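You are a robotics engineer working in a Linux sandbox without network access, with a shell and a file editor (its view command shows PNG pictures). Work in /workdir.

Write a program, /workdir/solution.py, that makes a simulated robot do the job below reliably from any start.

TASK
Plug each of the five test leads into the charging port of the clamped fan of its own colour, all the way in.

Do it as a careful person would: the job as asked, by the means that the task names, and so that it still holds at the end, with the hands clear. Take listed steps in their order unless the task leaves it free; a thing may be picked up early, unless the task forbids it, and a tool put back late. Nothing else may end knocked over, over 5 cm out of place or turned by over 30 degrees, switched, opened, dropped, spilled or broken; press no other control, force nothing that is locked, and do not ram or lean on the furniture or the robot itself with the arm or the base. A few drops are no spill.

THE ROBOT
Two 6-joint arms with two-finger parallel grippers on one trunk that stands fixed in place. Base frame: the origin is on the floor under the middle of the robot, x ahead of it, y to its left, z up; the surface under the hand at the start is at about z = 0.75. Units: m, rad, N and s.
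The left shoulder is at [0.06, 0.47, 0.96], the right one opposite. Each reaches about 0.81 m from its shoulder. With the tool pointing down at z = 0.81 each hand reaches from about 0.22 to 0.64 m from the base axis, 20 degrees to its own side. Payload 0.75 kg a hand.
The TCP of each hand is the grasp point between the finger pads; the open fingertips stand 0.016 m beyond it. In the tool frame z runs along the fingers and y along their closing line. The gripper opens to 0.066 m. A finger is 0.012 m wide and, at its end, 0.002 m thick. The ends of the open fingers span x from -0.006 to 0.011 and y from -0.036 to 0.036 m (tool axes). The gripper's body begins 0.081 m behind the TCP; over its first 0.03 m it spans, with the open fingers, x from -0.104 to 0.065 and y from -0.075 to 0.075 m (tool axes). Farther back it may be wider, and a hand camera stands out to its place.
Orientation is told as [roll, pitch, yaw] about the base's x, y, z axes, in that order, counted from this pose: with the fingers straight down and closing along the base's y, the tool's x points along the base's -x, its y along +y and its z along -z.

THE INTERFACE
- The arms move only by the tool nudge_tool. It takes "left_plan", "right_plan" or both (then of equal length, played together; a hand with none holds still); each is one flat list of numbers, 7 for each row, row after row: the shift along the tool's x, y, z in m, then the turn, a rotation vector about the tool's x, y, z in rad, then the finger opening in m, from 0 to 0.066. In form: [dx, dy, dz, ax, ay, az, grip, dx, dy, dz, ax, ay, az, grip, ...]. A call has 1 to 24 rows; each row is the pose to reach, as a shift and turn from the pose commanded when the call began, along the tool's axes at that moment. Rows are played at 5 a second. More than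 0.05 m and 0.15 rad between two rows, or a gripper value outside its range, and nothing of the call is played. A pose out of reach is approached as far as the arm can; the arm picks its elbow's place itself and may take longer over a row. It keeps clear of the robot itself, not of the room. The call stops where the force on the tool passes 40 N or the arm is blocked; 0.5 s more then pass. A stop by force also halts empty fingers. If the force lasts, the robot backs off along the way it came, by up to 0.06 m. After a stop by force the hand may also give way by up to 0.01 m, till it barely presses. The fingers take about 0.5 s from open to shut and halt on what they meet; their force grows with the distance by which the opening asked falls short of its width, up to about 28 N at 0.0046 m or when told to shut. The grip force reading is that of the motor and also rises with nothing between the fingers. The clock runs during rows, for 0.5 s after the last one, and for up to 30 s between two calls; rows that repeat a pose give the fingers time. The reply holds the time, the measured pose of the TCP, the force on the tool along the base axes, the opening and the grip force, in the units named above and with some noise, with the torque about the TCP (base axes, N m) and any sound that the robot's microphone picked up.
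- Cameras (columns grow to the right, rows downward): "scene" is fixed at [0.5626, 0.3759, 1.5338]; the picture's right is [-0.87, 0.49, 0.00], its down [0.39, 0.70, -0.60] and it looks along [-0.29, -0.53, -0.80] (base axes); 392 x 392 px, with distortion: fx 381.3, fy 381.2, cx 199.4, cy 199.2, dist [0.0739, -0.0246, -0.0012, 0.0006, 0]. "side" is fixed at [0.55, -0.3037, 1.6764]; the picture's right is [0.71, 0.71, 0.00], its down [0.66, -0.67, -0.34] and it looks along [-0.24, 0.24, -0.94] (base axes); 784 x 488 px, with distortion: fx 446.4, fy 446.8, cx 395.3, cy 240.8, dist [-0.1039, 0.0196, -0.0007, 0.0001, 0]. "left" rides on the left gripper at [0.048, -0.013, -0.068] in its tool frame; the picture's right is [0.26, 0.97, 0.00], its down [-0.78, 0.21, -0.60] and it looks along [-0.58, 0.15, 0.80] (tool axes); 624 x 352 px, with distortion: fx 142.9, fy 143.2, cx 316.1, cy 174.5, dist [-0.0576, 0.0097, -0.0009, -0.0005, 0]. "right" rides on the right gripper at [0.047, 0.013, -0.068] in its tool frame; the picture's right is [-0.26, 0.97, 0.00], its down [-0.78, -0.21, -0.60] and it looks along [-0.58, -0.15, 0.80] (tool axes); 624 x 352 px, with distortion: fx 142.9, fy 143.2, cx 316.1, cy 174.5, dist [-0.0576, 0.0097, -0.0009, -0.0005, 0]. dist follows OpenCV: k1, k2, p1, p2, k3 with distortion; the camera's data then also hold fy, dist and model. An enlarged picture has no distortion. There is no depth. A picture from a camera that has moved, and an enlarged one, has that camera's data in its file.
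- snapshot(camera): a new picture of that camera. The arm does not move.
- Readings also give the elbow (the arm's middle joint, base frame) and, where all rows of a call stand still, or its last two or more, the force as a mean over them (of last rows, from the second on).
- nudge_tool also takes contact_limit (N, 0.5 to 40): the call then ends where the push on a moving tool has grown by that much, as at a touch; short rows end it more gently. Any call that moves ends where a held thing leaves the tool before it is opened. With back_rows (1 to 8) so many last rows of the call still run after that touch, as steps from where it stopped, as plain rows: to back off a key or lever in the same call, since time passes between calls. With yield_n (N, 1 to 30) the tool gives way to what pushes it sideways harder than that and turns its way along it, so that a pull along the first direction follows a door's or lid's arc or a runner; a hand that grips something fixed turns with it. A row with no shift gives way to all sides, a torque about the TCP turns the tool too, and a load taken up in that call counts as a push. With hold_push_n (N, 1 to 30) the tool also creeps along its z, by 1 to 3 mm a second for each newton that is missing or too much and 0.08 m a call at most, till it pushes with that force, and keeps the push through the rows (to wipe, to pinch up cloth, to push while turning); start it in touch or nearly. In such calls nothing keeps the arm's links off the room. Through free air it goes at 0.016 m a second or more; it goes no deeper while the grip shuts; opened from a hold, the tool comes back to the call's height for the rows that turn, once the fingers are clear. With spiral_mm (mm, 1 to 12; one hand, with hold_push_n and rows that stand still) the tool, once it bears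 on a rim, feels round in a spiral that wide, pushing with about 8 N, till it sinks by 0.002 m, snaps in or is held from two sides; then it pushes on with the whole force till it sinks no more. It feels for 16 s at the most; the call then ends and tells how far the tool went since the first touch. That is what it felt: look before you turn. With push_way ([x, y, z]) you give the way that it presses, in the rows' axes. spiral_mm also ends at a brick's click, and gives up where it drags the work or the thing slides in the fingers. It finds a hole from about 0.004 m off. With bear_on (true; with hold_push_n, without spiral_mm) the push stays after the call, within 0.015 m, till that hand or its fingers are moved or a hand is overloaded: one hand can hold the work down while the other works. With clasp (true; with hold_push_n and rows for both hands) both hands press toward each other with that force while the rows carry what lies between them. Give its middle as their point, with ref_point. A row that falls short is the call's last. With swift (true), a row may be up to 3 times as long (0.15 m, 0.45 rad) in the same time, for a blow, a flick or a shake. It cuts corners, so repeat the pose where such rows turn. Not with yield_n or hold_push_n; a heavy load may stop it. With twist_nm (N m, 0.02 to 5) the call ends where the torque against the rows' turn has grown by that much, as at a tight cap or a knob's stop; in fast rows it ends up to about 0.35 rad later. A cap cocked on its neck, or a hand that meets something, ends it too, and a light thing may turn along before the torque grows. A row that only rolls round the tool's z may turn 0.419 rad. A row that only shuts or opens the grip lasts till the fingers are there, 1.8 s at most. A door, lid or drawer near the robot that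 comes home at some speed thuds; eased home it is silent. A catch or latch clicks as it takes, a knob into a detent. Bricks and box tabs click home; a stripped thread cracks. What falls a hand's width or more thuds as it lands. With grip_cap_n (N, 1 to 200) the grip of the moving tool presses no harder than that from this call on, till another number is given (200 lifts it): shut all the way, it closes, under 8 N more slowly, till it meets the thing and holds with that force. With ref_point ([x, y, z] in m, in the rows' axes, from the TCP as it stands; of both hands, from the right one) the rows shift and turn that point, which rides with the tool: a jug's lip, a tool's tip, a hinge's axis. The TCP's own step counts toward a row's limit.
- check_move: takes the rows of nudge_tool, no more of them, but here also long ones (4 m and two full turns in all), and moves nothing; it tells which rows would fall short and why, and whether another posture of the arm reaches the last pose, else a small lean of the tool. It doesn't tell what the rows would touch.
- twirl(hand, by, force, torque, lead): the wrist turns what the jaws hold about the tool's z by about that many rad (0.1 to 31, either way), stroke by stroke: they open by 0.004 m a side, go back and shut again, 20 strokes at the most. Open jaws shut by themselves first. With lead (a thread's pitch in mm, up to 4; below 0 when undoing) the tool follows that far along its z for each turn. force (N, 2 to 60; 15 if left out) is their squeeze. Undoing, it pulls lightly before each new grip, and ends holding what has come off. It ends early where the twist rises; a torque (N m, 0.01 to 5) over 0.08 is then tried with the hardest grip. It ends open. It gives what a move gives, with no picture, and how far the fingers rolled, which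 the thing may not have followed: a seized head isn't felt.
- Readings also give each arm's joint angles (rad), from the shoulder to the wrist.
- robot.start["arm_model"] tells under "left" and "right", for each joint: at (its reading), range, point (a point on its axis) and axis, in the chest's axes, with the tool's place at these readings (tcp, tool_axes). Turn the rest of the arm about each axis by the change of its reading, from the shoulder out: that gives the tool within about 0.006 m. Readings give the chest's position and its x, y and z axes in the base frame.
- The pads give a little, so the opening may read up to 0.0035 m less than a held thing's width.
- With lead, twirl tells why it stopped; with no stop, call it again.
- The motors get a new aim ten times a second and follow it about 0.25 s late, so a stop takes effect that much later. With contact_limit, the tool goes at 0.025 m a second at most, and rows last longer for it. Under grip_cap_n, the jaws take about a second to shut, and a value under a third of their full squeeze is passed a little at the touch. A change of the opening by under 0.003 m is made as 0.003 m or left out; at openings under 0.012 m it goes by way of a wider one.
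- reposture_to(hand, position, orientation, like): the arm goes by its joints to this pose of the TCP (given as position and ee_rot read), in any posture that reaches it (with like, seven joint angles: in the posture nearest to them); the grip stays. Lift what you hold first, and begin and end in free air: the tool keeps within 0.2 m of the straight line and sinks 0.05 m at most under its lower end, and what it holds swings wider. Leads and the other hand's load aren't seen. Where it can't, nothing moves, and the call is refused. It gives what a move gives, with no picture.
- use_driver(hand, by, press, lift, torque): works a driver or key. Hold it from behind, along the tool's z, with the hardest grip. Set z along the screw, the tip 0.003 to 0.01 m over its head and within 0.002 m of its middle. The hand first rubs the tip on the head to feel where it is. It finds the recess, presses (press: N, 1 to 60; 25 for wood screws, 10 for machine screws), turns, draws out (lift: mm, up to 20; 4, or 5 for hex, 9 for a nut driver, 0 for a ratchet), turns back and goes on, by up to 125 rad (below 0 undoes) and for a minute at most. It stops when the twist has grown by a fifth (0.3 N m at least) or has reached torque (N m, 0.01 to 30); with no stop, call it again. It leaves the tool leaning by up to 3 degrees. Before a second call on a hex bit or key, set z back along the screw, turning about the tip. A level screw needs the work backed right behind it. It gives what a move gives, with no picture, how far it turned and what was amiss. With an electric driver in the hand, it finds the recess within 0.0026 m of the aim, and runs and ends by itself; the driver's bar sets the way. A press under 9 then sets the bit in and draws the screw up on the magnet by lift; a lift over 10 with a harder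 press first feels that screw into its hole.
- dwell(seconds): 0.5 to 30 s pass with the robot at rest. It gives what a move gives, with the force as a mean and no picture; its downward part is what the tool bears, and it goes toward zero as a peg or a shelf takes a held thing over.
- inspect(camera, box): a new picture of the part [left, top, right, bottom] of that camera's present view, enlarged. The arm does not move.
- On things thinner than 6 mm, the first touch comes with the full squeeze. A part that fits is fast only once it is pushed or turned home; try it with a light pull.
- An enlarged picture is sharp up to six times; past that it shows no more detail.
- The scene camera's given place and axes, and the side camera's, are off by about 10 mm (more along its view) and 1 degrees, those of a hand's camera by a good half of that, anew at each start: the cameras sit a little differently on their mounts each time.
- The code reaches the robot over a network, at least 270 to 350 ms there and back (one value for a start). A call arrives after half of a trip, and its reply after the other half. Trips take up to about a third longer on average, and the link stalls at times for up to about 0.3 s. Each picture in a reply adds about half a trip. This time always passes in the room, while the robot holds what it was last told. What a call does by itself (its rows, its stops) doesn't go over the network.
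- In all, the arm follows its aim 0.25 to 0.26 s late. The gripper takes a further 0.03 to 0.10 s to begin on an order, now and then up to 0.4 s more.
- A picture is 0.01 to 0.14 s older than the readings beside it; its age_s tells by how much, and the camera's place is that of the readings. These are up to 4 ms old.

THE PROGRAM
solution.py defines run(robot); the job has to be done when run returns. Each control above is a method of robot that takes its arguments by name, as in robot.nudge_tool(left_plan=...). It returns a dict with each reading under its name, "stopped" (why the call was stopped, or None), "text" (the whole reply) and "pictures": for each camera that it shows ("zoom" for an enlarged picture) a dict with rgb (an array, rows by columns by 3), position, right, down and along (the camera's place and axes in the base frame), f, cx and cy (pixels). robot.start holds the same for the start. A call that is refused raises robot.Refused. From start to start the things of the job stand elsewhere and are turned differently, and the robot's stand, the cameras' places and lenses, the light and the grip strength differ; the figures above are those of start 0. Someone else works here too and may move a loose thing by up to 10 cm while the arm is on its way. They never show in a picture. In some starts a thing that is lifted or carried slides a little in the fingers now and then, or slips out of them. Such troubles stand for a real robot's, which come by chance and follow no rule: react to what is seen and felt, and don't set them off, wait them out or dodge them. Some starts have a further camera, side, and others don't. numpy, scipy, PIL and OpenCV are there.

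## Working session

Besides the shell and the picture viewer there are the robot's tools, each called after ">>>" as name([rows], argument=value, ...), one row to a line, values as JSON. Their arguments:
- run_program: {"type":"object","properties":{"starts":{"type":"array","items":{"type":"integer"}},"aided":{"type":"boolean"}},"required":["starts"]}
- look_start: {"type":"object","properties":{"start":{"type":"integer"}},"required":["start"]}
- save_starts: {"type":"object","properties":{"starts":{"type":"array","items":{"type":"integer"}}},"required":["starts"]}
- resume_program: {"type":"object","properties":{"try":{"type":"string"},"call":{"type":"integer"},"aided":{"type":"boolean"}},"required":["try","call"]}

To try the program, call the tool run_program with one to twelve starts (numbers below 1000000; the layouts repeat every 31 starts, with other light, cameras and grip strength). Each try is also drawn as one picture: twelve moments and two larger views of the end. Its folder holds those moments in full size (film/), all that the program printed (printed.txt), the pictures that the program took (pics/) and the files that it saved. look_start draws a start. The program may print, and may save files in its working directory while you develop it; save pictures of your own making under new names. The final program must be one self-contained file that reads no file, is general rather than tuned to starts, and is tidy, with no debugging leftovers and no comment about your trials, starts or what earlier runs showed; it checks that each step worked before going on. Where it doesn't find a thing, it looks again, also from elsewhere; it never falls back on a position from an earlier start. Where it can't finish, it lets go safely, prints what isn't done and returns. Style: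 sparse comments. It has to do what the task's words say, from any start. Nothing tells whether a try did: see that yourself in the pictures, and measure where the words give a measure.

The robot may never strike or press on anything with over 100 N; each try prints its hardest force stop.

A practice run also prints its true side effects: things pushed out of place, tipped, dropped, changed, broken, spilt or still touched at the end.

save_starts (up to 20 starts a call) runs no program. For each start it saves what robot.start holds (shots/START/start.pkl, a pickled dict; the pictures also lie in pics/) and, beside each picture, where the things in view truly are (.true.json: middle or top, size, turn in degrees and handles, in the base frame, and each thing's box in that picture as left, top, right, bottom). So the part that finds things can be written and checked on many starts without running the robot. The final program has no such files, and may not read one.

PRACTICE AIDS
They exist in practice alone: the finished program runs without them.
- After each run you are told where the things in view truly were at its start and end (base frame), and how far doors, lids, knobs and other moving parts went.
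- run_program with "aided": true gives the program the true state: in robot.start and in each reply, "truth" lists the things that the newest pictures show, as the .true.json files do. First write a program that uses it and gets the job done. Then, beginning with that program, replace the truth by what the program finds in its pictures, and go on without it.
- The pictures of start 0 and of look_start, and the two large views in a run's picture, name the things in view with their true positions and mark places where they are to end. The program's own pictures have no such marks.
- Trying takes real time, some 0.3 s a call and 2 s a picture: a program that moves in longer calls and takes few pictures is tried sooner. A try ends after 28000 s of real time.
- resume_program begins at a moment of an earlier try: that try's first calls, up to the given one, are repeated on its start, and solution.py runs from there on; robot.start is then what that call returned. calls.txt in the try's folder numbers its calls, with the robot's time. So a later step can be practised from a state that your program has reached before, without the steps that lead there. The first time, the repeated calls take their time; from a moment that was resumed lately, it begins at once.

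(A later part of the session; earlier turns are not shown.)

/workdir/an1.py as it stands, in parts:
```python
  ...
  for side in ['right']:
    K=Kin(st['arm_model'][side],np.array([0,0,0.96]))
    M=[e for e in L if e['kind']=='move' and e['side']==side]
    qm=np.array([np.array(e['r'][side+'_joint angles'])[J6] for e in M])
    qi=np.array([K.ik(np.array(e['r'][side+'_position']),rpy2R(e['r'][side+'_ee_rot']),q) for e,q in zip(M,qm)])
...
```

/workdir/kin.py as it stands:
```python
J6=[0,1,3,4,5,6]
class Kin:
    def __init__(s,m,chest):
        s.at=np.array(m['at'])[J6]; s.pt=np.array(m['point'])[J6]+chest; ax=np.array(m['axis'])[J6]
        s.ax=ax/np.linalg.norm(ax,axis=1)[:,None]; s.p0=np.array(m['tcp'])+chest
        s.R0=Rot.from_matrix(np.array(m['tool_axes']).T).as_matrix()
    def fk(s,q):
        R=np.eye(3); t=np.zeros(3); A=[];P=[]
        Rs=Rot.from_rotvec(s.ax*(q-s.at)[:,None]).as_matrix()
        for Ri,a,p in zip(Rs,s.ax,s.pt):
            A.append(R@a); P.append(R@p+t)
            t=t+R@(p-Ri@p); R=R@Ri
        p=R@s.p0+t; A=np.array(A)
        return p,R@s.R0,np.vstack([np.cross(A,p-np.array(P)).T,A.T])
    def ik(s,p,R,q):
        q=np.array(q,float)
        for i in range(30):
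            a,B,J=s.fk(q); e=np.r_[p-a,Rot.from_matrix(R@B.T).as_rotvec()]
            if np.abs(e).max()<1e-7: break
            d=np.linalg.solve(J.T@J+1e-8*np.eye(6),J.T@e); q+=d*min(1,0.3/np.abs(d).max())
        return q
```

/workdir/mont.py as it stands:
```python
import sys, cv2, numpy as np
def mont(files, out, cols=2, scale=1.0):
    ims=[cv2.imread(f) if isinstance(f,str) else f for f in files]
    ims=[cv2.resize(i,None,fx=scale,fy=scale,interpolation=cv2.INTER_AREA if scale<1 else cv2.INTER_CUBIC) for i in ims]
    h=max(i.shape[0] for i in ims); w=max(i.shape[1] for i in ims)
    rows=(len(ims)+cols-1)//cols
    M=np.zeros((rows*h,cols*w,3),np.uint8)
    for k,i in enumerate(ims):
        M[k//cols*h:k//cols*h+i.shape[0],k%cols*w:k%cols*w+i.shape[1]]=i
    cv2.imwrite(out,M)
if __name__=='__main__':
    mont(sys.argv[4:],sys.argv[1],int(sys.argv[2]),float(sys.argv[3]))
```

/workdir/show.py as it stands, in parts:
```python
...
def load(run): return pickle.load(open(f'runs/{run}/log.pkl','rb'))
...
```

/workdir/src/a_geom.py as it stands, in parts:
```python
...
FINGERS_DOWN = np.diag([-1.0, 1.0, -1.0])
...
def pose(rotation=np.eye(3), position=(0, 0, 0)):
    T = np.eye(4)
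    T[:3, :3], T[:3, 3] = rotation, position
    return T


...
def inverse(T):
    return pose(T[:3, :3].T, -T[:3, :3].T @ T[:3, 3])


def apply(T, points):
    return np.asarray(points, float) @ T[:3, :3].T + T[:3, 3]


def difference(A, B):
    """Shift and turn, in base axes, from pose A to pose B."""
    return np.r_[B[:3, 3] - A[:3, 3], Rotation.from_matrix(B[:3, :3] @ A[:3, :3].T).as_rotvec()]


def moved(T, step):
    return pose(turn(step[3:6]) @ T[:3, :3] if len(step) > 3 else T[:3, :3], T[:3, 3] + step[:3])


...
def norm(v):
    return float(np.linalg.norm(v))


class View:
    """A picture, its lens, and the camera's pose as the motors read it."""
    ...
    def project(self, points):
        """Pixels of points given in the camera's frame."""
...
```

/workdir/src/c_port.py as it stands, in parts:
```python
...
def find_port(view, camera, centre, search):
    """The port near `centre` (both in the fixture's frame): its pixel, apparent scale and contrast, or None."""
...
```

```bash
cd /workdir; cat solution.py | sed -n '/^def run/,$p'; cat show.py; cat fing.py | head -80; cat runs/014_start0/printed.txt | head -20
```

```text
def run(robot):
    rng=np.random.default_rng(1)
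    LOG.append(dict(kind='start',r={k:v for k,v in robot.start.items() if k!='pictures'}))
    G=np.array(sorted([t['corners'][0] for t in robot.start['truth'] if 'lead' in t['name']],key=lambda p:p[1]))
    Ps=G+[-0.05,-0.016,0.061]
    Ar={s:Arm(robot,s) for s in ('left','right')}
    Ar['left'].go([0.3,0.36,1.05]); n=0
    for side,sg in (('right',-1),('left',1)):
        A=Ar[side]
        ks=[k for k in range(5) if sg*Ps[k][1]>-0.03]
        ks=sorted(ks,key=lambda k:-sg*Ps[k][1])
        A.go(Ps[ks[0]]+[-0.06,0,0.1],rpy2R([0,-0.35,0]))
        for k in ks:
            for d,pitch,yaw in (([-0.025,0,0.016],-0.35,0),([-0.09,0.02,-0.025],-0.35,rng.uniform(-.2,.2)),([-0.035,-0.02,0.06],-0.45,0)):
                A.go(Ps[k]+d,rpy2R([0,pitch,yaw]),hold=2); n+=1
                c=A.cam(); uv=proj(c,Ps)
                for j in range(5):
                    if j==k or (d[2]>0.05 and abs(j-k)<=2 and 40<uv[j,0]<590) or (d[2]<0 and abs(j-k)==1):
                        A.pic((n,j),P=Ps[j],w=130)
        A.go([0.3,sg*0.36,1.05],rpy2R([0,0,0]))
    save()
import sys,pickle,cv2,numpy as np
from mont import mont
def load(run): return pickle.load(open(f'runs/{run}/log.pkl','rb'))
if __name__=='__main__':
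    L=[e for e in load(sys.argv[1]) if e['kind']=='pic']
    cols=int(sys.argv[2]); sc=float(sys.argv[3]); sel=sys.argv[4:]
    ims=[]
    for i,e in enumerate(L):
        if sel and str(i) not in sel and not any(s==e['tag'] for s in sel): continue
        im=cv2.cvtColor(np.ascontiguousarray(e['cam']['rgb']),cv2.COLOR_RGB2BGR)
        cv2.putText(im,f"{i} {e['tag']}",(4,16),0,0.55,(0,255,255),1); ims.append(im)
    mont(ims,'v/a.png',cols,sc)
exec(open('src/a_geom.py').read())
from show import load
from mont import mont
import pickle
np.set_printoptions(precision=4,suppress=True,linewidth=160)
def readpose(r,side): return pose(Rotation.from_euler('xyz',r[side+'_ee_rot']).as_matrix()@FINGERS_DOWN,r[side+'_position'])
def finger(m,w,s,L=0.03):
    xa,xb,zt,t,al,be,ga,y0,le=m
    P=np.array([[xa,0,zt],[xb,0,zt],[xa,t,zt],[xb,t,zt],[xa+al*L,0,zt-L],[xb-ga*L,0,zt-L],[xa+al*L,t+be*L,zt-L],[xb-ga*L,t+be*L,zt-L]])
    P[:,1]=s*(P[:,1]+w/2+y0+le*(zt-P[:,2])); return P
m0=np.array([0.006,-0.0045,0.016,0.0012,0.25,0.35,0.13,0,0.02])
D=[]
NOM={}
for side in ('left','right'):
    Ms=[]
    for s in range(12):
        d=pickle.load(open(f'shots/{s}/start.pkl','rb')); Ms.append(inverse(readpose(d,side))@View(d['pictures'][side]).read)
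    Ms=np.array(Ms); NOM[side]=pose(Rotation.from_matrix(Ms[:,:3,:3]).mean().as_matrix(),Ms[:,:3,3].mean(0))
    for s in range(12):
        D.append((s,side,[(View(e['cam']),e['r'][side+'_width']) for e in load(f'013_start{s}') if e['kind']=='pic' and e['side']==side and e['tag']=='fing']))
def cam(side,x): return inverse(moved(NOM[side],x))
def measure(side,x,m,views,reach):
    out=[]
    for v,w in views:
        g=cv2.GaussianBlur(np.sqrt(v.rgb[...,1]),(0,0),0.8)
        for s in (-1,1):
            P=finger(m,w,s); C=apply(cam(side,x),P); W,N=outline(v,C,4); uv=v.project(W@C)
            k=v.holds(uv,4)&((W@P)[:,2]>m[2]-0.022)
            if not k.any(): continue
            o,p=profiles(v,g,uv[k],N[k],reach); d,h=peaks(o,np.gradient(p,axis=1))
            out.append((v,w,s,W[k],N[k],uv[k]+d[:,None]*N[k]))
    return out
def resid(side,x,m,obs):
    T=cam(side,x)
    return np.concatenate([((v.project(apply(T,W@finger(m,w,s)))-uv)*N).sum(1) for v,w,s,W,N,uv in obs]+[x[:3]/0.004,x[3:]/0.007])
Xs=np.zeros((len(D),6)); m=m0.copy()
for reach in (60,30,10,4,3):
    O=[measure(d[1],x,m,d[2],reach) for d,x in zip(D,Xs)]
    def f(z): return np.concatenate([resid(d[1],x,z[:9],o) for d,x,o in zip(D,z[9:].reshape(-1,6),O)]+[[(z[2]-0.016)/1e-5,(z[0]-0.006)/1e-5,(z[0]-z[1]-0.012)/1e-3]])
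    n=[len(resid(d[1],x,m,o)) for d,x,o in zip(D,Xs,O)]; import scipy.sparse as sp
    S=sp.vstack([sp.hstack([np.ones((sum(n),9)),sp.block_diag([np.ones((k,6)) for k in n])]),np.ones((3,9+6*len(D)))])
    s=least_squares(f,np.r_[m,Xs.ravel()],jac_sparsity=S,loss='soft_l1',f_scale=max(0.5,reach/20),x_scale='jac',max_nfev=25,tr_options=dict(atol=1e-10,btol=1e-10))
    m=s.x[:9]; Xs=s.x[9:].reshape(-1,6); print(reach,m*1000,np.median(np.abs(s.fun)))
for side in ('left','right'):
    k=[i for i,d in enumerate(D) if d[1]==side]; print(side); print(np.c_[Xs[k,:3]*1000,np.degrees(Xs[k,3:])].round(1)); print('mean',Xs[k].mean(0)*1000)
pickle.dump((m,{(d[0],d[1]):moved(NOM[d[1]],x) for d,x in zip(D,Xs)},NOM),open('v/mounts.pkl','wb'))
ims=[]
for i in (0,12,13):
  for v,w in D[i][2][::2]:
    im=cv2.cvtColor((255*(v.rgb/255)**.6).astype(np.uint8),cv2.COLOR_RGB2BGR)
    for s in (-1,1):
        uv=v.project(apply(cam(D[i][1],Xs[i]),finger(m,w,s))); cv2.polylines(im,[np.round(uv[hull(uv)]*16).astype(np.int32)],True,(0,0,255),1,16,4); cv2.line(im,tuple(uv[0].astype(int)),tuple(uv[4].astype(int)),(0,255,255),1)
    ims.append(im)
mont(ims,'v/a.png',3,0.8)
```

View /workdir/start0/pics/000_side.png

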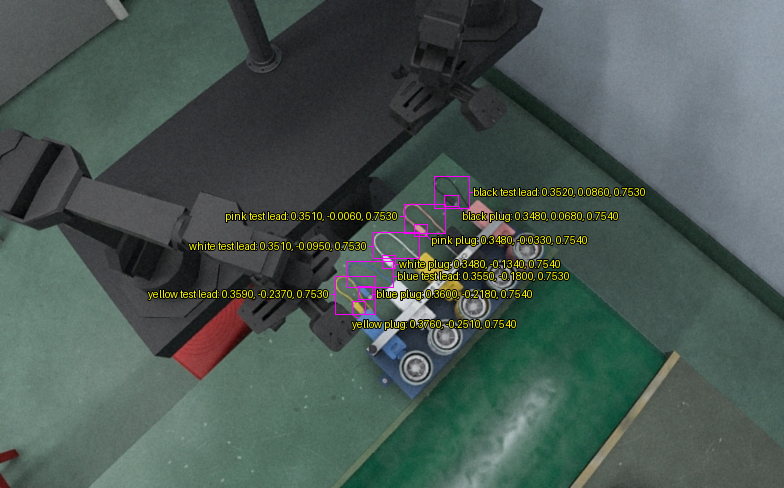

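```bash
cd /workdir; python3 - <<'E'
from show import load
for s in (0,3,6,7):
    L=load(f'014_start{s}'); print(s,[(e['side'][0],)+e['tag'] for e in L if e['kind']=='pic'].__len__())
E
python3 show.py 014_start0 4 0.5 0 1 2 3 4 5 6 7 8 9 10 11 12 13 14 15
```

```text
0 45
3 37
6 45
7 37
```

View /workdir/v/a.png

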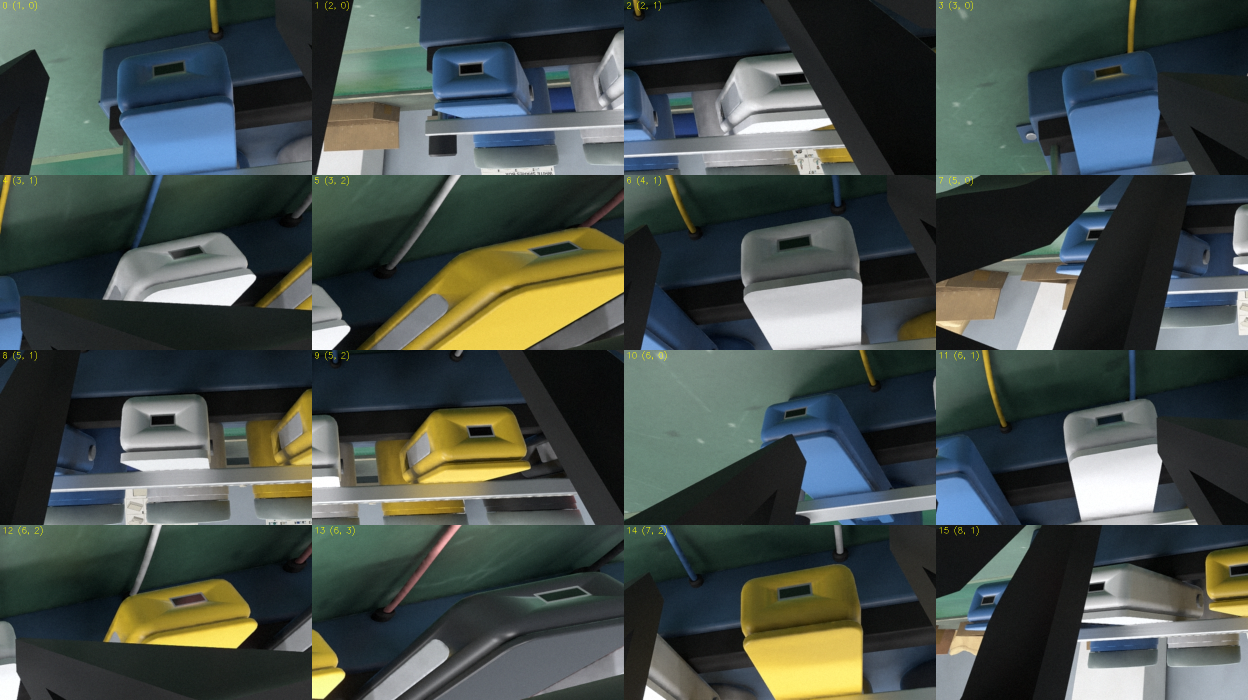

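```bash
cd /workdir; cat > an3.py <<'E'
exec(open('src/a_geom.py').read())
PORT_HALF=np.array([0.0047,0.00185]); PORT_RIM=0.00073
exec(open('src/c_port.py').read())
from show import load
from mont import mont
import pickle,time
np.set_printoptions(precision=4,suppress=True,linewidth=160)
m,MOUNT,NOM=pickle.load(open('v/mounts.pkl','rb'))
def readpose(r,side): return pose(Rotation.from_euler('xyz',r[side+'_ee_rot']).as_matrix()@FINGERS_DOWN,r[side+'_position'])
out={}
for s in (0,3,6,7):
    L=load(f'014_start{s}'); st=L[0]['r']
    G=np.array(sorted([t['corners'][0] for t in st['truth'] if 'lead' in t['name']],key=lambda p:p[1])); Ps=G+[-0.05,-0.016,0.061]
    ims=[]; obs=[]
    for e in L:
        if e['kind']!='pic': continue
        v=View(e['cam']); n,j=e['tag']; t0=time.time()
        f=find_port(v,v.read,Ps[j],0.022)
        im=cv2.cvtColor(v.rgb.astype(np.uint8),cv2.COLOR_RGB2BGR)
        if f:
            cv2.circle(im,tuple(np.round(f[0]).astype(int)),5,(0,0,255),-1)
            cv2.putText(im,f"{len(obs)} {f[2]:.2f} {f[1].round(2)}",(4,36),0,1.2,(0,255,255),2)
            obs.append(dict(side=e['side'],n=n,j=j,uv=f[0],half=f[1],score=f[2],spot=f[3],f=v.f,c=v.c,read=v.read,r=e['r']))
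        ims.append(im)
    print(s,time.time()-t0,len(obs),len(ims))
    mont(ims,f'v/p{s}.png',7,0.33)
    out[s]=(st,Ps,obs)
pickle.dump(out,open('v/obs14.pkl','wb'))
E
python3 an3.py
```

```text
0 0.024730443954467773 36 45
3 0.0261385440826416 31 37
6 0.026976823806762695 41 45
7 0.027643442153930664 31 37
```

View /workdir/v/p0.png

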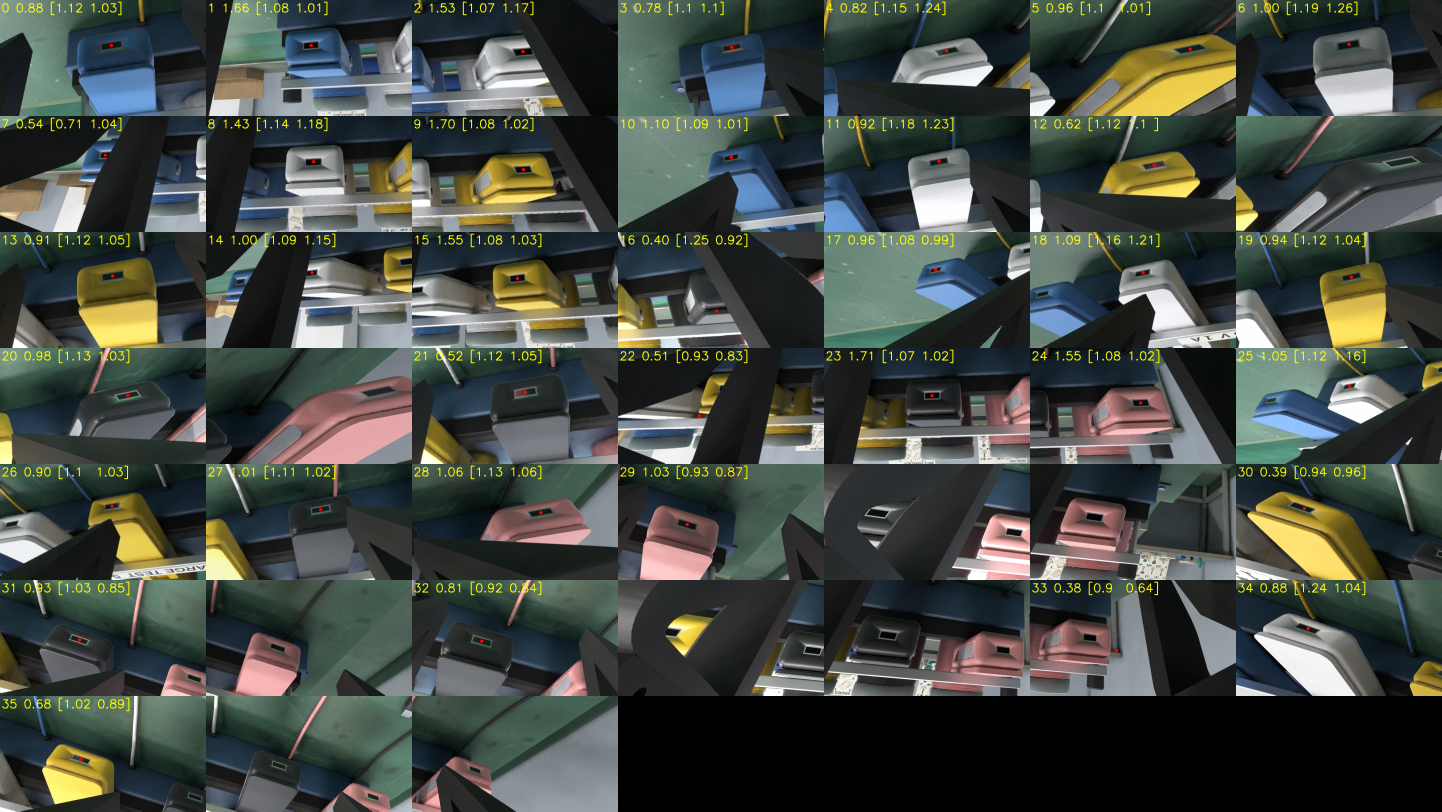

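```bash
cd /workdir; cat > an4.py <<'E'
exec(open('src/a_geom.py').read())
PORT_HALF=np.array([0.0047,0.00185])*[1.02,1.0]; PORT_RIM=0.00073
exec(open('src/c_port.py').read())
Rot=Rotation
exec(open('kin.py').read())
from show import load
from mont import mont
import pickle,time,sys
np.set_printoptions(precision=4,suppress=True,linewidth=160)
m,MOUNT,NOM=pickle.load(open('v/mounts.pkl','rb'))
def readpose(r,side): return pose(Rotation.from_euler('xyz',r[side+'_ee_rot']).as_matrix()@FINGERS_DOWN,r[side+'_position'])
ALL={}
for s in (0,3,6,7):
    L=load(f'014_start{s}'); st=L[0]['r']
    G=np.array(sorted([t['corners'][0] for t in st['truth'] if 'lead' in t['name']],key=lambda p:p[1])); Ps=G+[-0.05,-0.016,0.061]
    for side in ('right','left'):
        K=Kin(st['arm_model'][side],np.array([0,0,.96]))
        E=[e for e in L if e['kind']=='pic' and e['side']==side]
        V=[View(e['cam']) for e in E]
        Mr=np.array([inverse(readpose(e['r'],side))@v.read for e,v in zip(E,V)]); Mr=pose(Rotation.from_matrix(Mr[:,:3,:3]).mean().as_matrix(),Mr[:,:3,3].mean(0))
        Mt=MOUNT[s,side] if (s,side)!=(7,'right') else NOM[side]
        T=[v.read@inverse(Mr) for v in V]; Q=[np.array(e['r'][side+'_joint angles'])[J6] for e in E]
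        def cam(i,x):
            p,R,_=K.fk(Q[i]); p2,R2,_=K.fk(Q[i]+x[:6])
            return pose(R2,p2)@inverse(pose(R,p))@T[i]@moved(Mt,x[6:12])
        x=np.zeros(15)
        for search in (0.035,0.012,0.005,0.003):
            O=[]
            for i,(e,v) in enumerate(zip(E,V)):
                j=e['tag'][1]; f=find_port(v,cam(i,x),Ps[j]+x[12:15],search)
                if f and f[2]>0.5: O.append((i,j,f[0],f[1]))
            def res(x): return np.concatenate([V[i].project(apply(inverse(cam(i,x)),Ps[j]+x[12:15]))-uv for i,j,uv,h in O]+[x[:6]/0.03,x[6:9]/0.001,x[9:12]/0.004,x[12:15]/0.003])
            S=least_squares(res,x,loss='soft_l1' if search>0.01 else 'cauchy',f_scale=3,x_scale='jac'); x=S.x
        r=S.fun[:2*len(O)].reshape(-1,2)
        print(s,side,len(O),len(E),'med',np.median(np.linalg.norm(r,axis=1)).round(2),'dq',(x[:6]*1000).round(0),'mnt',(x[6:12]*1000).round(1),'P',(x[12:]*1000).round(1))
        print('   ',' '.join(f"{E[i]['tag']}:{a:.0f},{b:.0f}" for (i,_,_,_),(a,b) in zip(O,r)).replace(', ',','))
        ALL[s,side]=dict(K=(st['arm_model'][side]),Ps=Ps,T=T,Q=Q,Mt=Mt,O=O,fc=[(v.f,v.c) for v in V],x=x,tags=[e['tag'] for e in E])
pickle.dump(ALL,open('v/obs14b.pkl','wb'))
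E
time python3 an4.py
```

```text
0 right 28 31 med 1.08 dq [  3.   8.  -3.  -8.  42. -17.] mnt [ 1.4  0.3 -1.  -0.6 -2.8  0.2] P [-7.3 -4.8 -3.3]
    (1,0):2,1 (2,0):-0,-1 (2,1):0,1 (3,0):0,-1 (3,1):2,1 (3,2):-0,-1 (4,1):-0,-1 (5,1):-0,1 (5,2):-0,0 (6,0):1,-1 (6,1):-1,1 (6,2):-0,-0 (6,3):1,-0 (7,2):0,-0 (8,1):-0,0 (8,2):1,-1 (9,0):1,-0 (9,1):-1,1 (9,2):-0,0 (9,3):-1,1 (9,4):-1,1 (10,3):-1,1 (11,3):-0,0 (11,4):-0,1 (12,1):-1,-0 (12,2):-1,-2 (12,3):-0,-1 (12,4):1,-1
0 left 14 14 med 0.6 dq [-19.   1.   1.  55.  16.  64.] mnt [ 0.5  0.7 -0.8  1.3 -1.  -1.5] P [-1.6 -4.3 -2.8]
    (13,4):-1,0 (14,3):1,-0 (14,4):1,-0 (15,2):-0,-1 (15,3):-1,-0 (15,4):-1,-0 (16,3):0,-0 (17,2):-0,1 (17,3):-0,0 (17,4):-0,0 (18,1):0,-0 (18,2):1,0 (18,3):0,-0 (18,4):-0,0
3 right 22 23 med 0.5 dq [ 16.  12.  -3. -54.  -7.  10.] mnt [ 1.1  0.3 -0.8  2.8 -3.7  0.3] P [ 0.7 -6.8 -4.1]
    (1,0):-0,-0 (2,0):-1,0 (2,1):-1,0 (3,0):0,1 (3,1):0,0 (3,2):-0,-0 (4,1):-1,-0 (5,0):0,1 (5,1):0,-0 (5,2):-0,-0 (6,0):0,0 (6,1):-0,0 (6,2):0,-0 (6,3):1,-0 (7,2):1,0 (8,2):-0,-0 (8,3):1,0 (9,0):-0,-0 (9,1):0,-1 (9,2):0,-1 (9,3):-0,-0 (9,4):-1,0
3 left 11 14 med 0.56 dq [  1.   6.   2. -10.   8.  15.] mnt [ 1.   0.2 -0.7  0.4 -1.6 -0.6] P [-1.5 -2.1 -4. ]
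    (10,4):0,0 (11,4):-1,0 (12,2):0,-0 (12,4):0,0 (13,3):-0,-0 (14,3):1,0 (14,4):1,0 (15,1):-0,0 (15,2):0,-0 (15,3):0,-0 (15,4):-1,-0
6 right 14 14 med 0.7 dq [  7.   4.  -6. -25.   1.  10.] mnt [ 1.9  0.4 -0.6 -0.3 -3.7  0.1] P [ 2.7 -5.5 -1.1]
    (1,0):1,-0 (2,0):0,-1 (2,1):1,2 (3,0):-0,0 (3,1):0,0 (3,2):1,-0 (4,1):1,-1 (5,0):0,-0 (5,1):-1,2 (5,2):-1,0 (6,0):-0,-1 (6,1):-2,0 (6,2):-1,-0 (6,3):-1,-0
6 left 24 31 med 0.74 dq [ 12.   0.   3. -35.  -8.  21.] mnt [ 2.1  0.2 -0.4  1.4 -2.1 -0.8] P [-0.  -2.5 -2.3]
    (7,4):1,0 (8,4):0,1 (9,2):0,-1 (9,3):-0,-0 (9,4):-0,-0 (11,3):-1,-0 (11,4):-0,0 (12,1):0,2 (12,2):1,1 (12,3):0,0 (12,4):-0,1 (14,2):-0,-1 (14,3):0,-0 (15,0):-1,-1 (15,1):-2,-1 (15,3):0,-0 (15,4):1,0 (16,1):1,-0 (17,1):0,1 (17,2):1,-0 (18,0):1,0 (18,1):-1,-0 (18,2):-0,0 (18,3):-0,0
7 right 20 23 med 1.14 dq [  4.  -3.  -7. -16.  25. -51.] mnt [-5.1 -3.4  0.2  4.6  1.5  0. ] P [-3.6 -2.9 -1.2]
    (1,0):0,0 (2,0):-1,-1 (2,1):-2,0 (3,0):1,0 (3,1):1,1 (3,2):-1,0 (4,1):-1,-2 (5,0):2,0 (5,1):1,1 (5,2):-1,-1 (6,0):-0,-1 (6,1):1,-0 (6,3):2,-2 (7,2):0,1 (8,2):-1,1 (8,3):2,-1 (9,0):-0,0 (9,1):-1,1 (9,3):0,0 (9,4):-1,1
7 left 11 14 med 0.73 dq [ 18.   8.   3. -68.   0.  55.] mnt [ 1.4 -0.6 -1.   0.2 -1.3 -0.7] P [-0.8  1.1 -3.3]
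    (10,4):0,1 (11,4):-1,1 (12,2):1,-1 (12,3):-0,-1 (12,4):-1,-0 (13,3):0,0 (14,3):0,-0 (14,4):1,0 (15,1):-1,1 (15,2):0,-0 (15,4):-0,-1
real	0m30.977s
user	0m30.688s
sys	0m0.608s
```

```bash
cd /workdir; cat > an5.py <<'E'
exec(open('src/a_geom.py').read())
Rot=Rotation
exec(open('kin.py').read())
import pickle,time,sys
np.set_printoptions(precision=4,suppress=True,linewidth=160)
ALL=pickle.load(open('v/obs14b.pkl','rb'))
keys=list(ALL)
pre={}
for k in keys:
    d=ALL[k]; K=Kin(d['K'],np.array([0,0,.96])); d['Kin']=K
    d['base']=[inverse(pose(*K.fk(q)[1::-1]))@T for q,T in zip(d['Q'],d['T'])]
    d['lever']=[K.fk(q)[2][2] for q in d['Q']]
def res1(k,x,sh,off):
    d=ALL[k]; K=d['Kin']; out=[]; cache={}
    for i,j,uv,h in d['O']:
        n=d['tags'][i][0]
        if n not in cache:
            lv=d['lever'][i]-np.mean(d['lever'],0)
            p,R,_=K.fk(d['Q'][i]+x[:6]+sh[3:9]*lv); cache[n]=inverse(pose(R,p)@d['base'][i]@moved(d['Mt'],x[6:12]+sh[9:15]))
        c=apply(cache[n],d['Ps'][j]+sh[:3]+off[j]); f,cc=d['fc'][i]
        out.append(c[:2]/c[2]*f+cc-uv)
    sm=0.004 if k==(7,'right') else 0.0005
    return np.r_[np.concatenate(out),x[:6]/0.03*.5,x[6:9]/sm*.5,x[9:12]/0.003*.5]
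import scipy.sparse as sp
for name,ssag,soff in (('plain',1e-6,1e-6),('sag',0.05,1e-6),('sag+off',0.05,0.001)):
    S4=[0,3,6,7]
    def res(z):
        sh=z[:15]; off=z[15:75].reshape(4,5,3); xs=z[75:].reshape(-1,12)
        return np.concatenate([res1(k,x,sh,off[S4.index(k[0])]) for k,x in zip(keys,xs)]+[sh[:3]/0.01,sh[3:9]/ssag,sh[9:12]/0.003,sh[12:15]/0.01,off.ravel()/soff*.5])
    z=np.r_[0,-0.004,-0.003,np.zeros(72),np.concatenate([ALL[k]['x'][:12] for k in keys])]
    def jac(z):
        sh=z[:15]; off=z[15:75].reshape(4,5,3); xs=z[75:].reshape(-1,12); r0=res(z); J=np.zeros((len(r0),len(z))); a=0
        for ki,(k,x) in enumerate(zip(keys,xs)):
            si=S4.index(k[0]); b0=res1(k,x,sh,off[si]); n=len(b0)
            for c in list(range(15))+list(range(15+15*si,30+15*si))+list(range(75+12*ki,87+12*ki)):
                z2=z.copy(); z2[c]+=1e-6
                J[a:a+n,c]=(res1(k,z2[75:].reshape(-1,12)[ki],z2[:15],z2[15:75].reshape(4,5,3)[si])-b0)/1e-6
            a+=n
        J[a:,:75]=np.diag(np.r_[[100]*3,[1/ssag]*6,[1/.003]*3,[100]*3,[.5/soff]*60]); return J
    S=least_squares(res,z,jac,loss='soft_l1',f_scale=1,x_scale='jac',max_nfev=12); z=S.x
    print(name,'cost',S.cost.round(1),'P',(z[:3]*1000).round(2),'sag',z[3:9].round(3),'mnt',(z[9:15]*1000).round(2))
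    for k,x in zip(keys,z[75:].reshape(-1,12)):
        r=res1(k,x,z[:15],z[15:75].reshape(4,5,3)[S4.index(k[0])])[:-12]
        print('  ',k,'rms',np.sqrt((r**2).mean()).round(2),(x[:6]*1000).round(0),(x[6:]*1000).round(1))
print((z[15:75].reshape(4,15)*1000).round(2))
E
time python3 an5.py
```

```text
plain cost 336.9 P [-0.16 -4.01 -2.94] sag [-0. -0.  0.  0. -0.  0.] mnt [-0.07  0.01  0.16  0.05 -0.11 -0.11]
   (0, 'right') rms 4.42 [  0.   7.  -5. -20.  41.  -5.] [-1.2  0.8  0.1  0.4  3.9 -0.4]
   (0, 'left') rms 1.03 [-20.   1.   1.  54.  16.  65.] [ 0.2  0.7 -0.7  0.7 -1.2 -1.9]
   (3, 'right') rms 2.14 [ 16.  12.  -3. -53. -10.  10.] [ 1.1  1.3 -1.4 -0.7 -4.1 -0.8]
   (3, 'left') rms 1.16 [  1.   5.   1. -12.   4.  14.] [ 0.7 -0.1 -0.6  0.7 -2.6  0.4]
   (6, 'right') rms 1.52 [ 10.   6.  -7. -21.   0.   9.] [ 2.4  0.6 -0.6 -1.4  1.9 -0.5]
   (6, 'left') rms 1.2 [ 13.   0.   3. -34. -10.  20.] [ 2.2 -0.3 -0.1  2.6 -1.3  0.5]
   (7, 'right') rms 1.92 [  2.  -3.  -7. -18.  25. -49.] [-6.  -3.5  2.4  6.1 -0.9  0.9]
   (7, 'left') rms 2.94 [ 18.   7.   2. -68.  -8.  54.] [ 1.3 -2.3 -1.   3.1 -1.8  1.8]
sag cost 338.4 P [-0.15 -4.01 -2.94] sag [-0.    -0.001  0.002  0.008 -0.012  0.   ] mnt [-0.07  0.01  0.16  0.05 -0.1  -0.12]
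   (0, 'right') rms 4.39 [  0.   7.  -5. -20.  41.  -5.] [-1.2  0.8  0.1  0.4  3.9 -0.5]
   (0, 'left') rms 1.06 [-20.   1.   1.  54.  16.  65.] [ 0.2  0.7 -0.7  0.7 -1.2 -1.9]
   (3, 'right') rms 2.12 [ 16.  12.  -3. -53. -10.  10.] [ 1.1  1.3 -1.4 -0.6 -4.1 -0.8]
   (3, 'left') rms 1.16 [  1.   5.   1. -12.   4.  14.] [ 0.7 -0.1 -0.6  0.8 -2.6  0.4]
   (6, 'right') rms 1.53 [ 10.   6.  -7. -21.   0.   9.] [ 2.4  0.6 -0.6 -1.3  1.9 -0.6]
   (6, 'left') rms 1.21 [ 13.   0.   3. -34. -10.  20.] [ 2.2 -0.3 -0.1  2.6 -1.3  0.5]
   (7, 'right') rms 1.88 [  2.  -3.  -7. -18.  25. -49.] [-6.  -3.5  2.4  6.2 -0.9  0.8]
   (7, 'left') rms 3.19 [ 18.   7.   2. -68.  -7.  54.] [ 1.3 -2.2 -1.   3.  -1.7  1.8]
sag+off cost 304.7 P [-0.08 -4.01 -2.97] sag [ 0.     0.     0.004  0.002 -0.009 -0.   ] mnt [-0.04  0.    0.08  0.1  -0.07  0.04]
   (0, 'right') rms 4.01 [  1.   7.  -5. -19.  41.  -5.] [-1.   0.5 -0.5  0.4  6.6  0.3]
   (0, 'left') rms 1.22 [-19.   1.   1.  55.  16.  64.] [ 0.3  0.7 -0.8  1.  -1.3 -1.7]
   (3, 'right') rms 1.71 [ 16.  12.  -3. -53. -10.  10.] [ 1.1  1.1 -1.3 -0.4 -4.1 -0.6]
   (3, 'left') rms 1.15 [  1.   5.   1. -12.   4.  14.] [ 0.7 -0.1 -0.7  1.4 -2.5  0.4]
   (6, 'right') rms 1.43 [ 10.   5.  -7. -21.   0.   8.] [ 2.3  0.5 -0.6 -1.5  0.9 -0.7]
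   (6, 'left') rms 1.15 [ 13.   0.   3. -34. -10.  20.] [ 2.2 -0.2 -0.2  2.6 -1.5  0.2]
   (7, 'right') rms 1.97 [  3.  -3.  -7. -18.  25. -49.] [-5.8 -3.4  2.1  6.1 -0.1  0.9]
   (7, 'left') rms 3.3 [ 18.   7.   2. -68.  -6.  54.] [ 1.4 -1.6 -1.1  3.2 -1.6  1.1]
[[-3.46 -1.67  0.6  -1.04 -0.47  0.02 -0.83 -0.2   0.19 -0.56 -0.13  0.16 -0.19  0.07  0.12]
 [ 0.18 -0.28 -0.2   0.03 -0.69 -0.07  0.03 -0.62 -0.07  0.13 -0.22 -0.04  0.11  0.14 -0.14]
 [ 0.12 -0.01  0.31  0.05  0.09  0.2   0.02  0.1   0.2   0.11  0.39  0.05  0.03  0.36  0.14]
 [-0.85 -0.06  0.19 -0.41  0.19 -0.04 -0.32  0.21  0.21 -0.19  0.81  0.06 -0.17  0.71 -0.14]]
real	0m15.140s
user	0m17.710s
sys	0m0.140s
```

```bash
cd /workdir; python3 - <<'E'
s=open('an5.py').read()
s=s.replace("    S=least_squares(res,z,jac,loss='soft_l1',f_scale=1,x_scale='jac',max_nfev=12); z=S.x\n",
"""    for it in range(8):
        r=res(z); J=jac(z); w=1/np.sqrt(1+(r/2)**2)**.5; z=z-np.linalg.lstsq(J*w[:,None],r*w,rcond=None)[0]
    class S: cost=(res(z)**2).sum()
""")
open('an5.py','w').write(s)
E
time python3 an5.py
```

```text
plain cost 318.1 P [-3.27 -7.34 -2.76] sag [-0.  0.  0.  0.  0.  0.] mnt [ 1.99 -2.82 -1.13 -1.18 -0.08 -5.52]
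   (0, 'right') rms 1.37 [ -4.  11.  -8.  -4.  43. -19.] [-1.9  0.9  0.3  0.1 -4.8 -1.4]
   (0, 'left') rms 0.5 [-17.   1.   3.  53.  16.  61.] [-0.5  0.4 -0.3  3.9 -1.  -1.3]
   (3, 'right') rms 0.93 [ 22.  13.  -2. -63.  -7.  30.] [ 0.4  0.7 -2.5  2.7  1.4 -1.2]
   (3, 'left') rms 0.43 [  6.   6.   1. -15.   5.  16.] [-0.4 -0.2  0.  -1.  -3.2  0.7]
   (6, 'right') rms 0.78 [ 18.  -2.  -0. -34.   9.  31.] [ 1.9  0.4  2.3 -5.7  6.5 -0.2]
   (6, 'left') rms 1.03 [ 19.   1.   7. -43. -15.  27.] [ 0.8 -0.5 -0.1 -1.4  1.1 -0.1]
   (7, 'right') rms 0.95 [  4.  -3.  -6. -17.  22. -42.] [-6.6 -5.4  2.6  7.2  2.3 -0.8]
   (7, 'left') rms 0.53 [ 25.   9.   1. -74.  -5.  61.] [ 0.  -3.4 -0.  -6.  -1.9  2.4]
sag cost 303.4 P [-3.48 -7.54  1.85] sag [ 0.    -0.008  0.015  0.029  0.016  0.   ] mnt [ 1.66 -3.07 -4.16 -1.39 -1.48 -5.12]
   (0, 'right') rms 1.33 [ -5.   9. -10.  -5.  46. -20.] [-1.7  0.9  0.1 -0.2 -4.7 -1.5]
   (0, 'left') rms 0.51 [-18.  -1.   3.  53.  17.  61.] [-0.6  0.3 -0.4  3.9 -1.6 -1. ]
   (3, 'right') rms 0.88 [ 22.  11.  -3. -64.  -6.  29.] [ 0.3  0.7 -2.5  3.2  1.9 -1.3]
   (3, 'left') rms 0.43 [  5.   3.   1. -15.   7.  15.] [-0.4 -0.3  0.1 -0.9 -4.   0.9]
   (6, 'right') rms 0.78 [ 18.  -4.  -2. -35.  11.  30.] [ 1.9  0.5  2.3 -5.4  7.1 -0.4]
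   (6, 'left') rms 1.03 [ 18.  -1.   6. -43. -13.  26.] [ 0.7 -0.5 -0.2 -2.1  0.6  0. ]
   (7, 'right') rms 0.83 [  4.  -5.  -7. -18.  26. -43.] [-6.7 -5.2  2.5  6.1  3.  -0.8]
   (7, 'left') rms 0.59 [ 24.   7.  -1. -74.  -2.  58.] [ 0.1 -3.4 -0.  -5.1 -2.3  2.2]
sag+off cost 182.7 P [-3.19 -5.84  1.33] sag [-0.    -0.01   0.024  0.019 -0.01   0.   ] mnt [ 1.75 -2.21 -3.3  -0.49 -1.4  -7.42]
   (0, 'right') rms 0.98 [ -3.   7.  -8.  -6.  46. -15.] [-0.8  0.8 -0.1 -0.5 -3.3 -1.4]
   (0, 'left') rms 0.45 [-15.  -2.   4.  52.  17.  59.] [-0.2  0.7 -0.5  3.2 -0.7 -1.9]
   (3, 'right') rms 0.43 [ 23.   9.  -5. -55.  -4.  18.] [-0.2  0.1 -0.4  2.2 -2.6 -0.2]
   (3, 'left') rms 0.35 [  6.   2.   3. -22.  10.  23.] [ 0.  -0.7 -0.3  0.1  0.5  0.9]
   (6, 'right') rms 0.69 [ 16.  -0.  -5. -32.  11.  27.] [ 0.6  0.6  0.4 -4.3  3.8 -0.6]
   (6, 'left') rms 0.84 [ 17.  -5.   7. -43. -12.  22.] [ 0.7 -0.   0.5 -1.6  0.1 -0.6]
   (7, 'right') rms 0.71 [  2.  -3.  -9. -16.  28. -45.] [-7.4 -3.6  1.1  4.6  2.1 -0.8]
   (7, 'left') rms 0.45 [ 23.   4.   1. -74.  -0.  56.] [ 0.3 -2.9  0.  -3.9 -0.3  2.1]
[[-2.16 -1.33 -0.25 -1.72 -1.02 -0.62 -1.7  -0.94 -0.39 -1.53 -0.87 -0.54 -1.59 -0.75 -0.41]
 [ 1.62  0.26 -0.91  0.83  0.35 -0.68  0.29  0.33 -0.68 -0.23  0.49 -0.68 -1.1   0.39 -0.39]
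 [ 1.44 -0.23  1.41  1.19 -0.16  1.12  1.14 -0.06  1.02  1.05  0.13  0.65  1.38  0.1   0.31]
 [ 0.1   0.47  0.67  0.1   0.6   0.39  0.04  0.61  0.35  0.31  0.57 -0.09  0.06  0.72 -0.14]]
real	0m16.228s
user	0m18.804s
sys	0m0.095s
```

```bash
cd /workdir
for r in 005 006 007; do python3 - <<E
from show import load
L=load('${r}_start0'); print('$r',[(i,e['tag'],e['box']) for i,e in enumerate([e for e in L if e['kind']=='pic'])])
E
done; cat runs/005_start0/calls.txt | cut -c1-150; python3 show.py 006_start0 2 1.0 0 1 2 3
```

```text
005 [(0, 'above', None), (1, 'abovez', [240, 91, 396, 179]), (2, 'near', [261, 129, 365, 188]), (3, 'down', [264, 129, 368, 187]), (4, 'shut', [264, 129, 368, 188]), (5, 'lift', [264, 132, 368, 191]), (6, 'front', [263, 132, 367, 191]), (7, 'frontw', None)]
006 [(0, 'a', [278, 140, 382, 198]), (1, 'b', [278, 140, 382, 198]), (2, 'touch', [278, 140, 382, 198]), (3, 'press', [278, 140, 382, 198])]
007 [(0, 'a', [278, 130, 382, 188]), (1, 'b', [278, 130, 382, 188]), (2, 'c', [278, 130, 382, 188])]
1 1.7 s nudge_tool
2 4.3 s nudge_tool
3 4.6 s snapshot
4 5.1 s inspect
5 6.3 s nudge_tool
6 7.3 s nudge_tool
7 7.6 s inspect
8 10.0 s nudge_tool
9 10.3 s inspect
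10 12.2 s nudge_tool
11 12.5 s inspect
12 14.5 s nudge_tool
13 14.8 s inspect
14 16.4 s nudge_tool
15 16.7 s inspect
16 17.2 s snapshot
```

View /workdir/v/a.png

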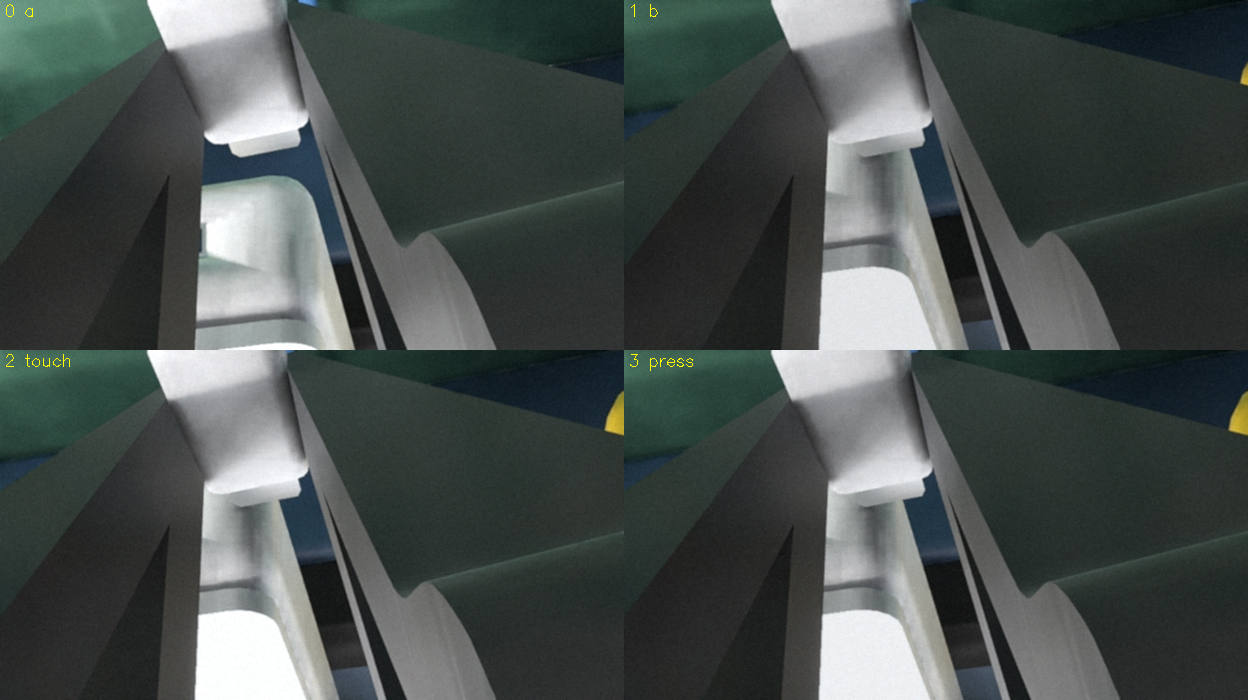

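```bash
cd /workdir; cat > an6.py <<'E'
exec(open('src/a_geom.py').read())
Rot=Rotation
exec(open('kin.py').read())
from show import load
np.set_printoptions(precision=3,suppress=True,linewidth=160)
def readpose(r,side): return pose(Rotation.from_euler('xyz',r[side+'_ee_rot']).as_matrix()@FINGERS_DOWN,r[side+'_position'])
for run in ('014_start0','014_start6','010_start0'):
  L=load(run); st=L[0]['r'] if L[0]['kind']=='start' else load('014_start0')[0]['r']
  for side in ('right','left'):
    K=Kin(st['arm_model'][side],np.array([0,0,.96])); A=[];B=[]
    for e in L:
        if e['kind']!='move' or e['side']!=side: continue
        r=e['r']
        if 'out of reach' in r['text'] or r['stopped']: break
        q=np.array(r[side+'_joint angles'])[J6]; J=K.fk(q)[2]
        lag=np.linalg.solve(J,difference(readpose(r,side),pose(e['cR'],e['cp'])))
        tau=J.T@np.r_[r.get(side+'_mean force',r[side+'_wrist_force']),r[side+'_wrist_torque']]
        A.append(lag);B.append(tau)
    if len(A)<6: continue
    A=np.array(A);B=np.array(B)
    print(run,side,len(A)); 
    f=[np.polyfit(A[:,j],B[:,j],1) for j in range(6)]
    print('  K',np.array([-x[0] for x in f]),'lag0',np.array([-x[1]/x[0]*1000 for x in f]),'corr',np.array([np.corrcoef(A[:,j],B[:,j])[0,1] for j in range(6)]))
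    print('  lag sd',A.std(0)*1000,'tau sd',B.std(0))
print(L[-1]['r']['text'] if L[-1]['kind']=='move' else '')
print(st['arm_model']['right'])
E
python3 an6.py
```

```text
014_start0 right 14
  K [  6.884  67.756 160.744   0.087  24.568   1.817] lag0 [  5.724  -2.379   4.069 356.464  -3.617   0.581] corr [-0.088 -0.694 -0.816 -0.003 -0.13  -0.356]
  lag sd [ 4.928 10.44   7.574  5.551  4.353  6.261] tau sd [0.383 1.019 1.493 0.17  0.821 0.032]
014_start0 left 9
  K [-49.234 -20.81  143.248  -9.366  -9.575   6.378] lag0 [  5.992 -25.328  -2.712 -21.435 -38.259   6.132] corr [ 0.459  0.576 -0.794  0.279  0.043 -0.7  ]
  lag sd [ 4.911 12.676 12.816  6.012  6.903  9.346] tau sd [0.527 0.458 2.312 0.202 1.544 0.085]
014_start6 right 8
  K [ 12.693  53.236  78.986 -11.931   3.688  10.688] lag0 [  5.948  -2.457  -1.973  -6.613 -23.38    7.824] corr [-0.136 -0.566 -0.822  0.444 -0.039 -0.872]
  lag sd [ 3.587 10.913 12.611  4.28   7.953  6.085] tau sd [0.334 1.026 1.212 0.115 0.755 0.075]
014_start6 left 15
  K [ -7.348  10.459 175.572   1.046   3.54    3.714] lag0 [23.148 33.464  4.205 57.408 56.763  2.801] corr [ 0.063 -0.153 -0.798 -0.03  -0.014 -0.602]
  lag sd [ 3.649 10.54   8.96   4.982  5.229  7.459] tau sd [0.428 0.718 1.971 0.171 1.278 0.046]
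010_start0 right 215
  K [  88.434    8.467  204.638    1.475 -123.591    6.004] lag0 [ 2.693 22.791 -0.143 10.991 -2.978 -8.057] corr [-0.86  -0.227 -0.901 -0.076  0.465 -0.485]
  lag sd [5.166 8.902 7.213 5.209 3.71  5.655] tau sd [0.531 0.332 1.639 0.102 0.986 0.07 ]
clock: 218.9
left_position: [0.2884, 0.0193, 1.0702]
left_ee_rot: [0.019, 0.016, -0.007]
left_wrist_force: [-0.3, 0.6, 0.6]
left_wrist_torque: [0.0, -0.01, 0.01]
left_width: 0.066
left_gripper_force: 0.0
left_joint angles: [1.1, 0.66, 0.0, 0.538, 0.007, 1.97, 1.094]
left_elbow: [0.165, 0.2639, 1.1599]
right_position: [0.34, -0.1611, 0.8468]
right_ee_rot: [0.01, -0.346, -0.073]
right_wrist_force: [-0.3, 0.7, -1.8]
right_wrist_torque: [-0.09, -0.05, 0.11]
right_width: 0.066
right_gripper_force: 0.1
right_joint angles: [0.972, 0.307, 0.0, 1.963, -0.445, 0.733, 1.354]
right_elbow: [0.143, -0.3481, 1.228]
right joints allow a turn about the tool's z of: [1.571, -4.363]
chest position: [-0.0001, -0.0001, 0.96]
chest axes: [[1.0, 0.0, 0.0], [0.0, 1.0, 0.0], [0.0, 0.0, 1.0]]
{'at': [0.49183, -0.08098, 0.0, 1.76034, 0.0007, 1.48231, 0.48887], 'range': [[-3.05433, 3.05433], [-1.81514, 1.22173], [0.0, 0.0], [0.03491, 3.10669], [-3.05433, 3.05433], [-1.8326, 2.19911], [-3.05433, 3.05433]], 'point': [[0.06, -0.47, -0.048], [0.06, -0.47, 0.0], [0.06, -0.47, 0.0], [0.0909, -0.4534, 0.3038], [0.2662, -0.3595, 0.2821], [0.3538, -0.3126, 0.2713], [0.3519, -0.3135, 0.1666]], 'axis': [[0.0, 0.0, 1.0], [-0.4722, 0.8815, 0.0], [0.0, 0.0, 0.0], [-0.4722, 0.8815, 0.0], [0.8763, 0.4694, -0.1085], [-0.4721, 0.8815, 0.0006], [-0.0181, -0.009, -0.9998]], 'slides': [False, False, False, False, False, False, False], 'tcp': [0.3503, -0.3144, 0.0716], 'tool_axes': [[-0.9998, -0.002, 0.0173], [-0.0022, 1.0, -0.0089], [-0.0173, -0.009, -0.9998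]]}
```

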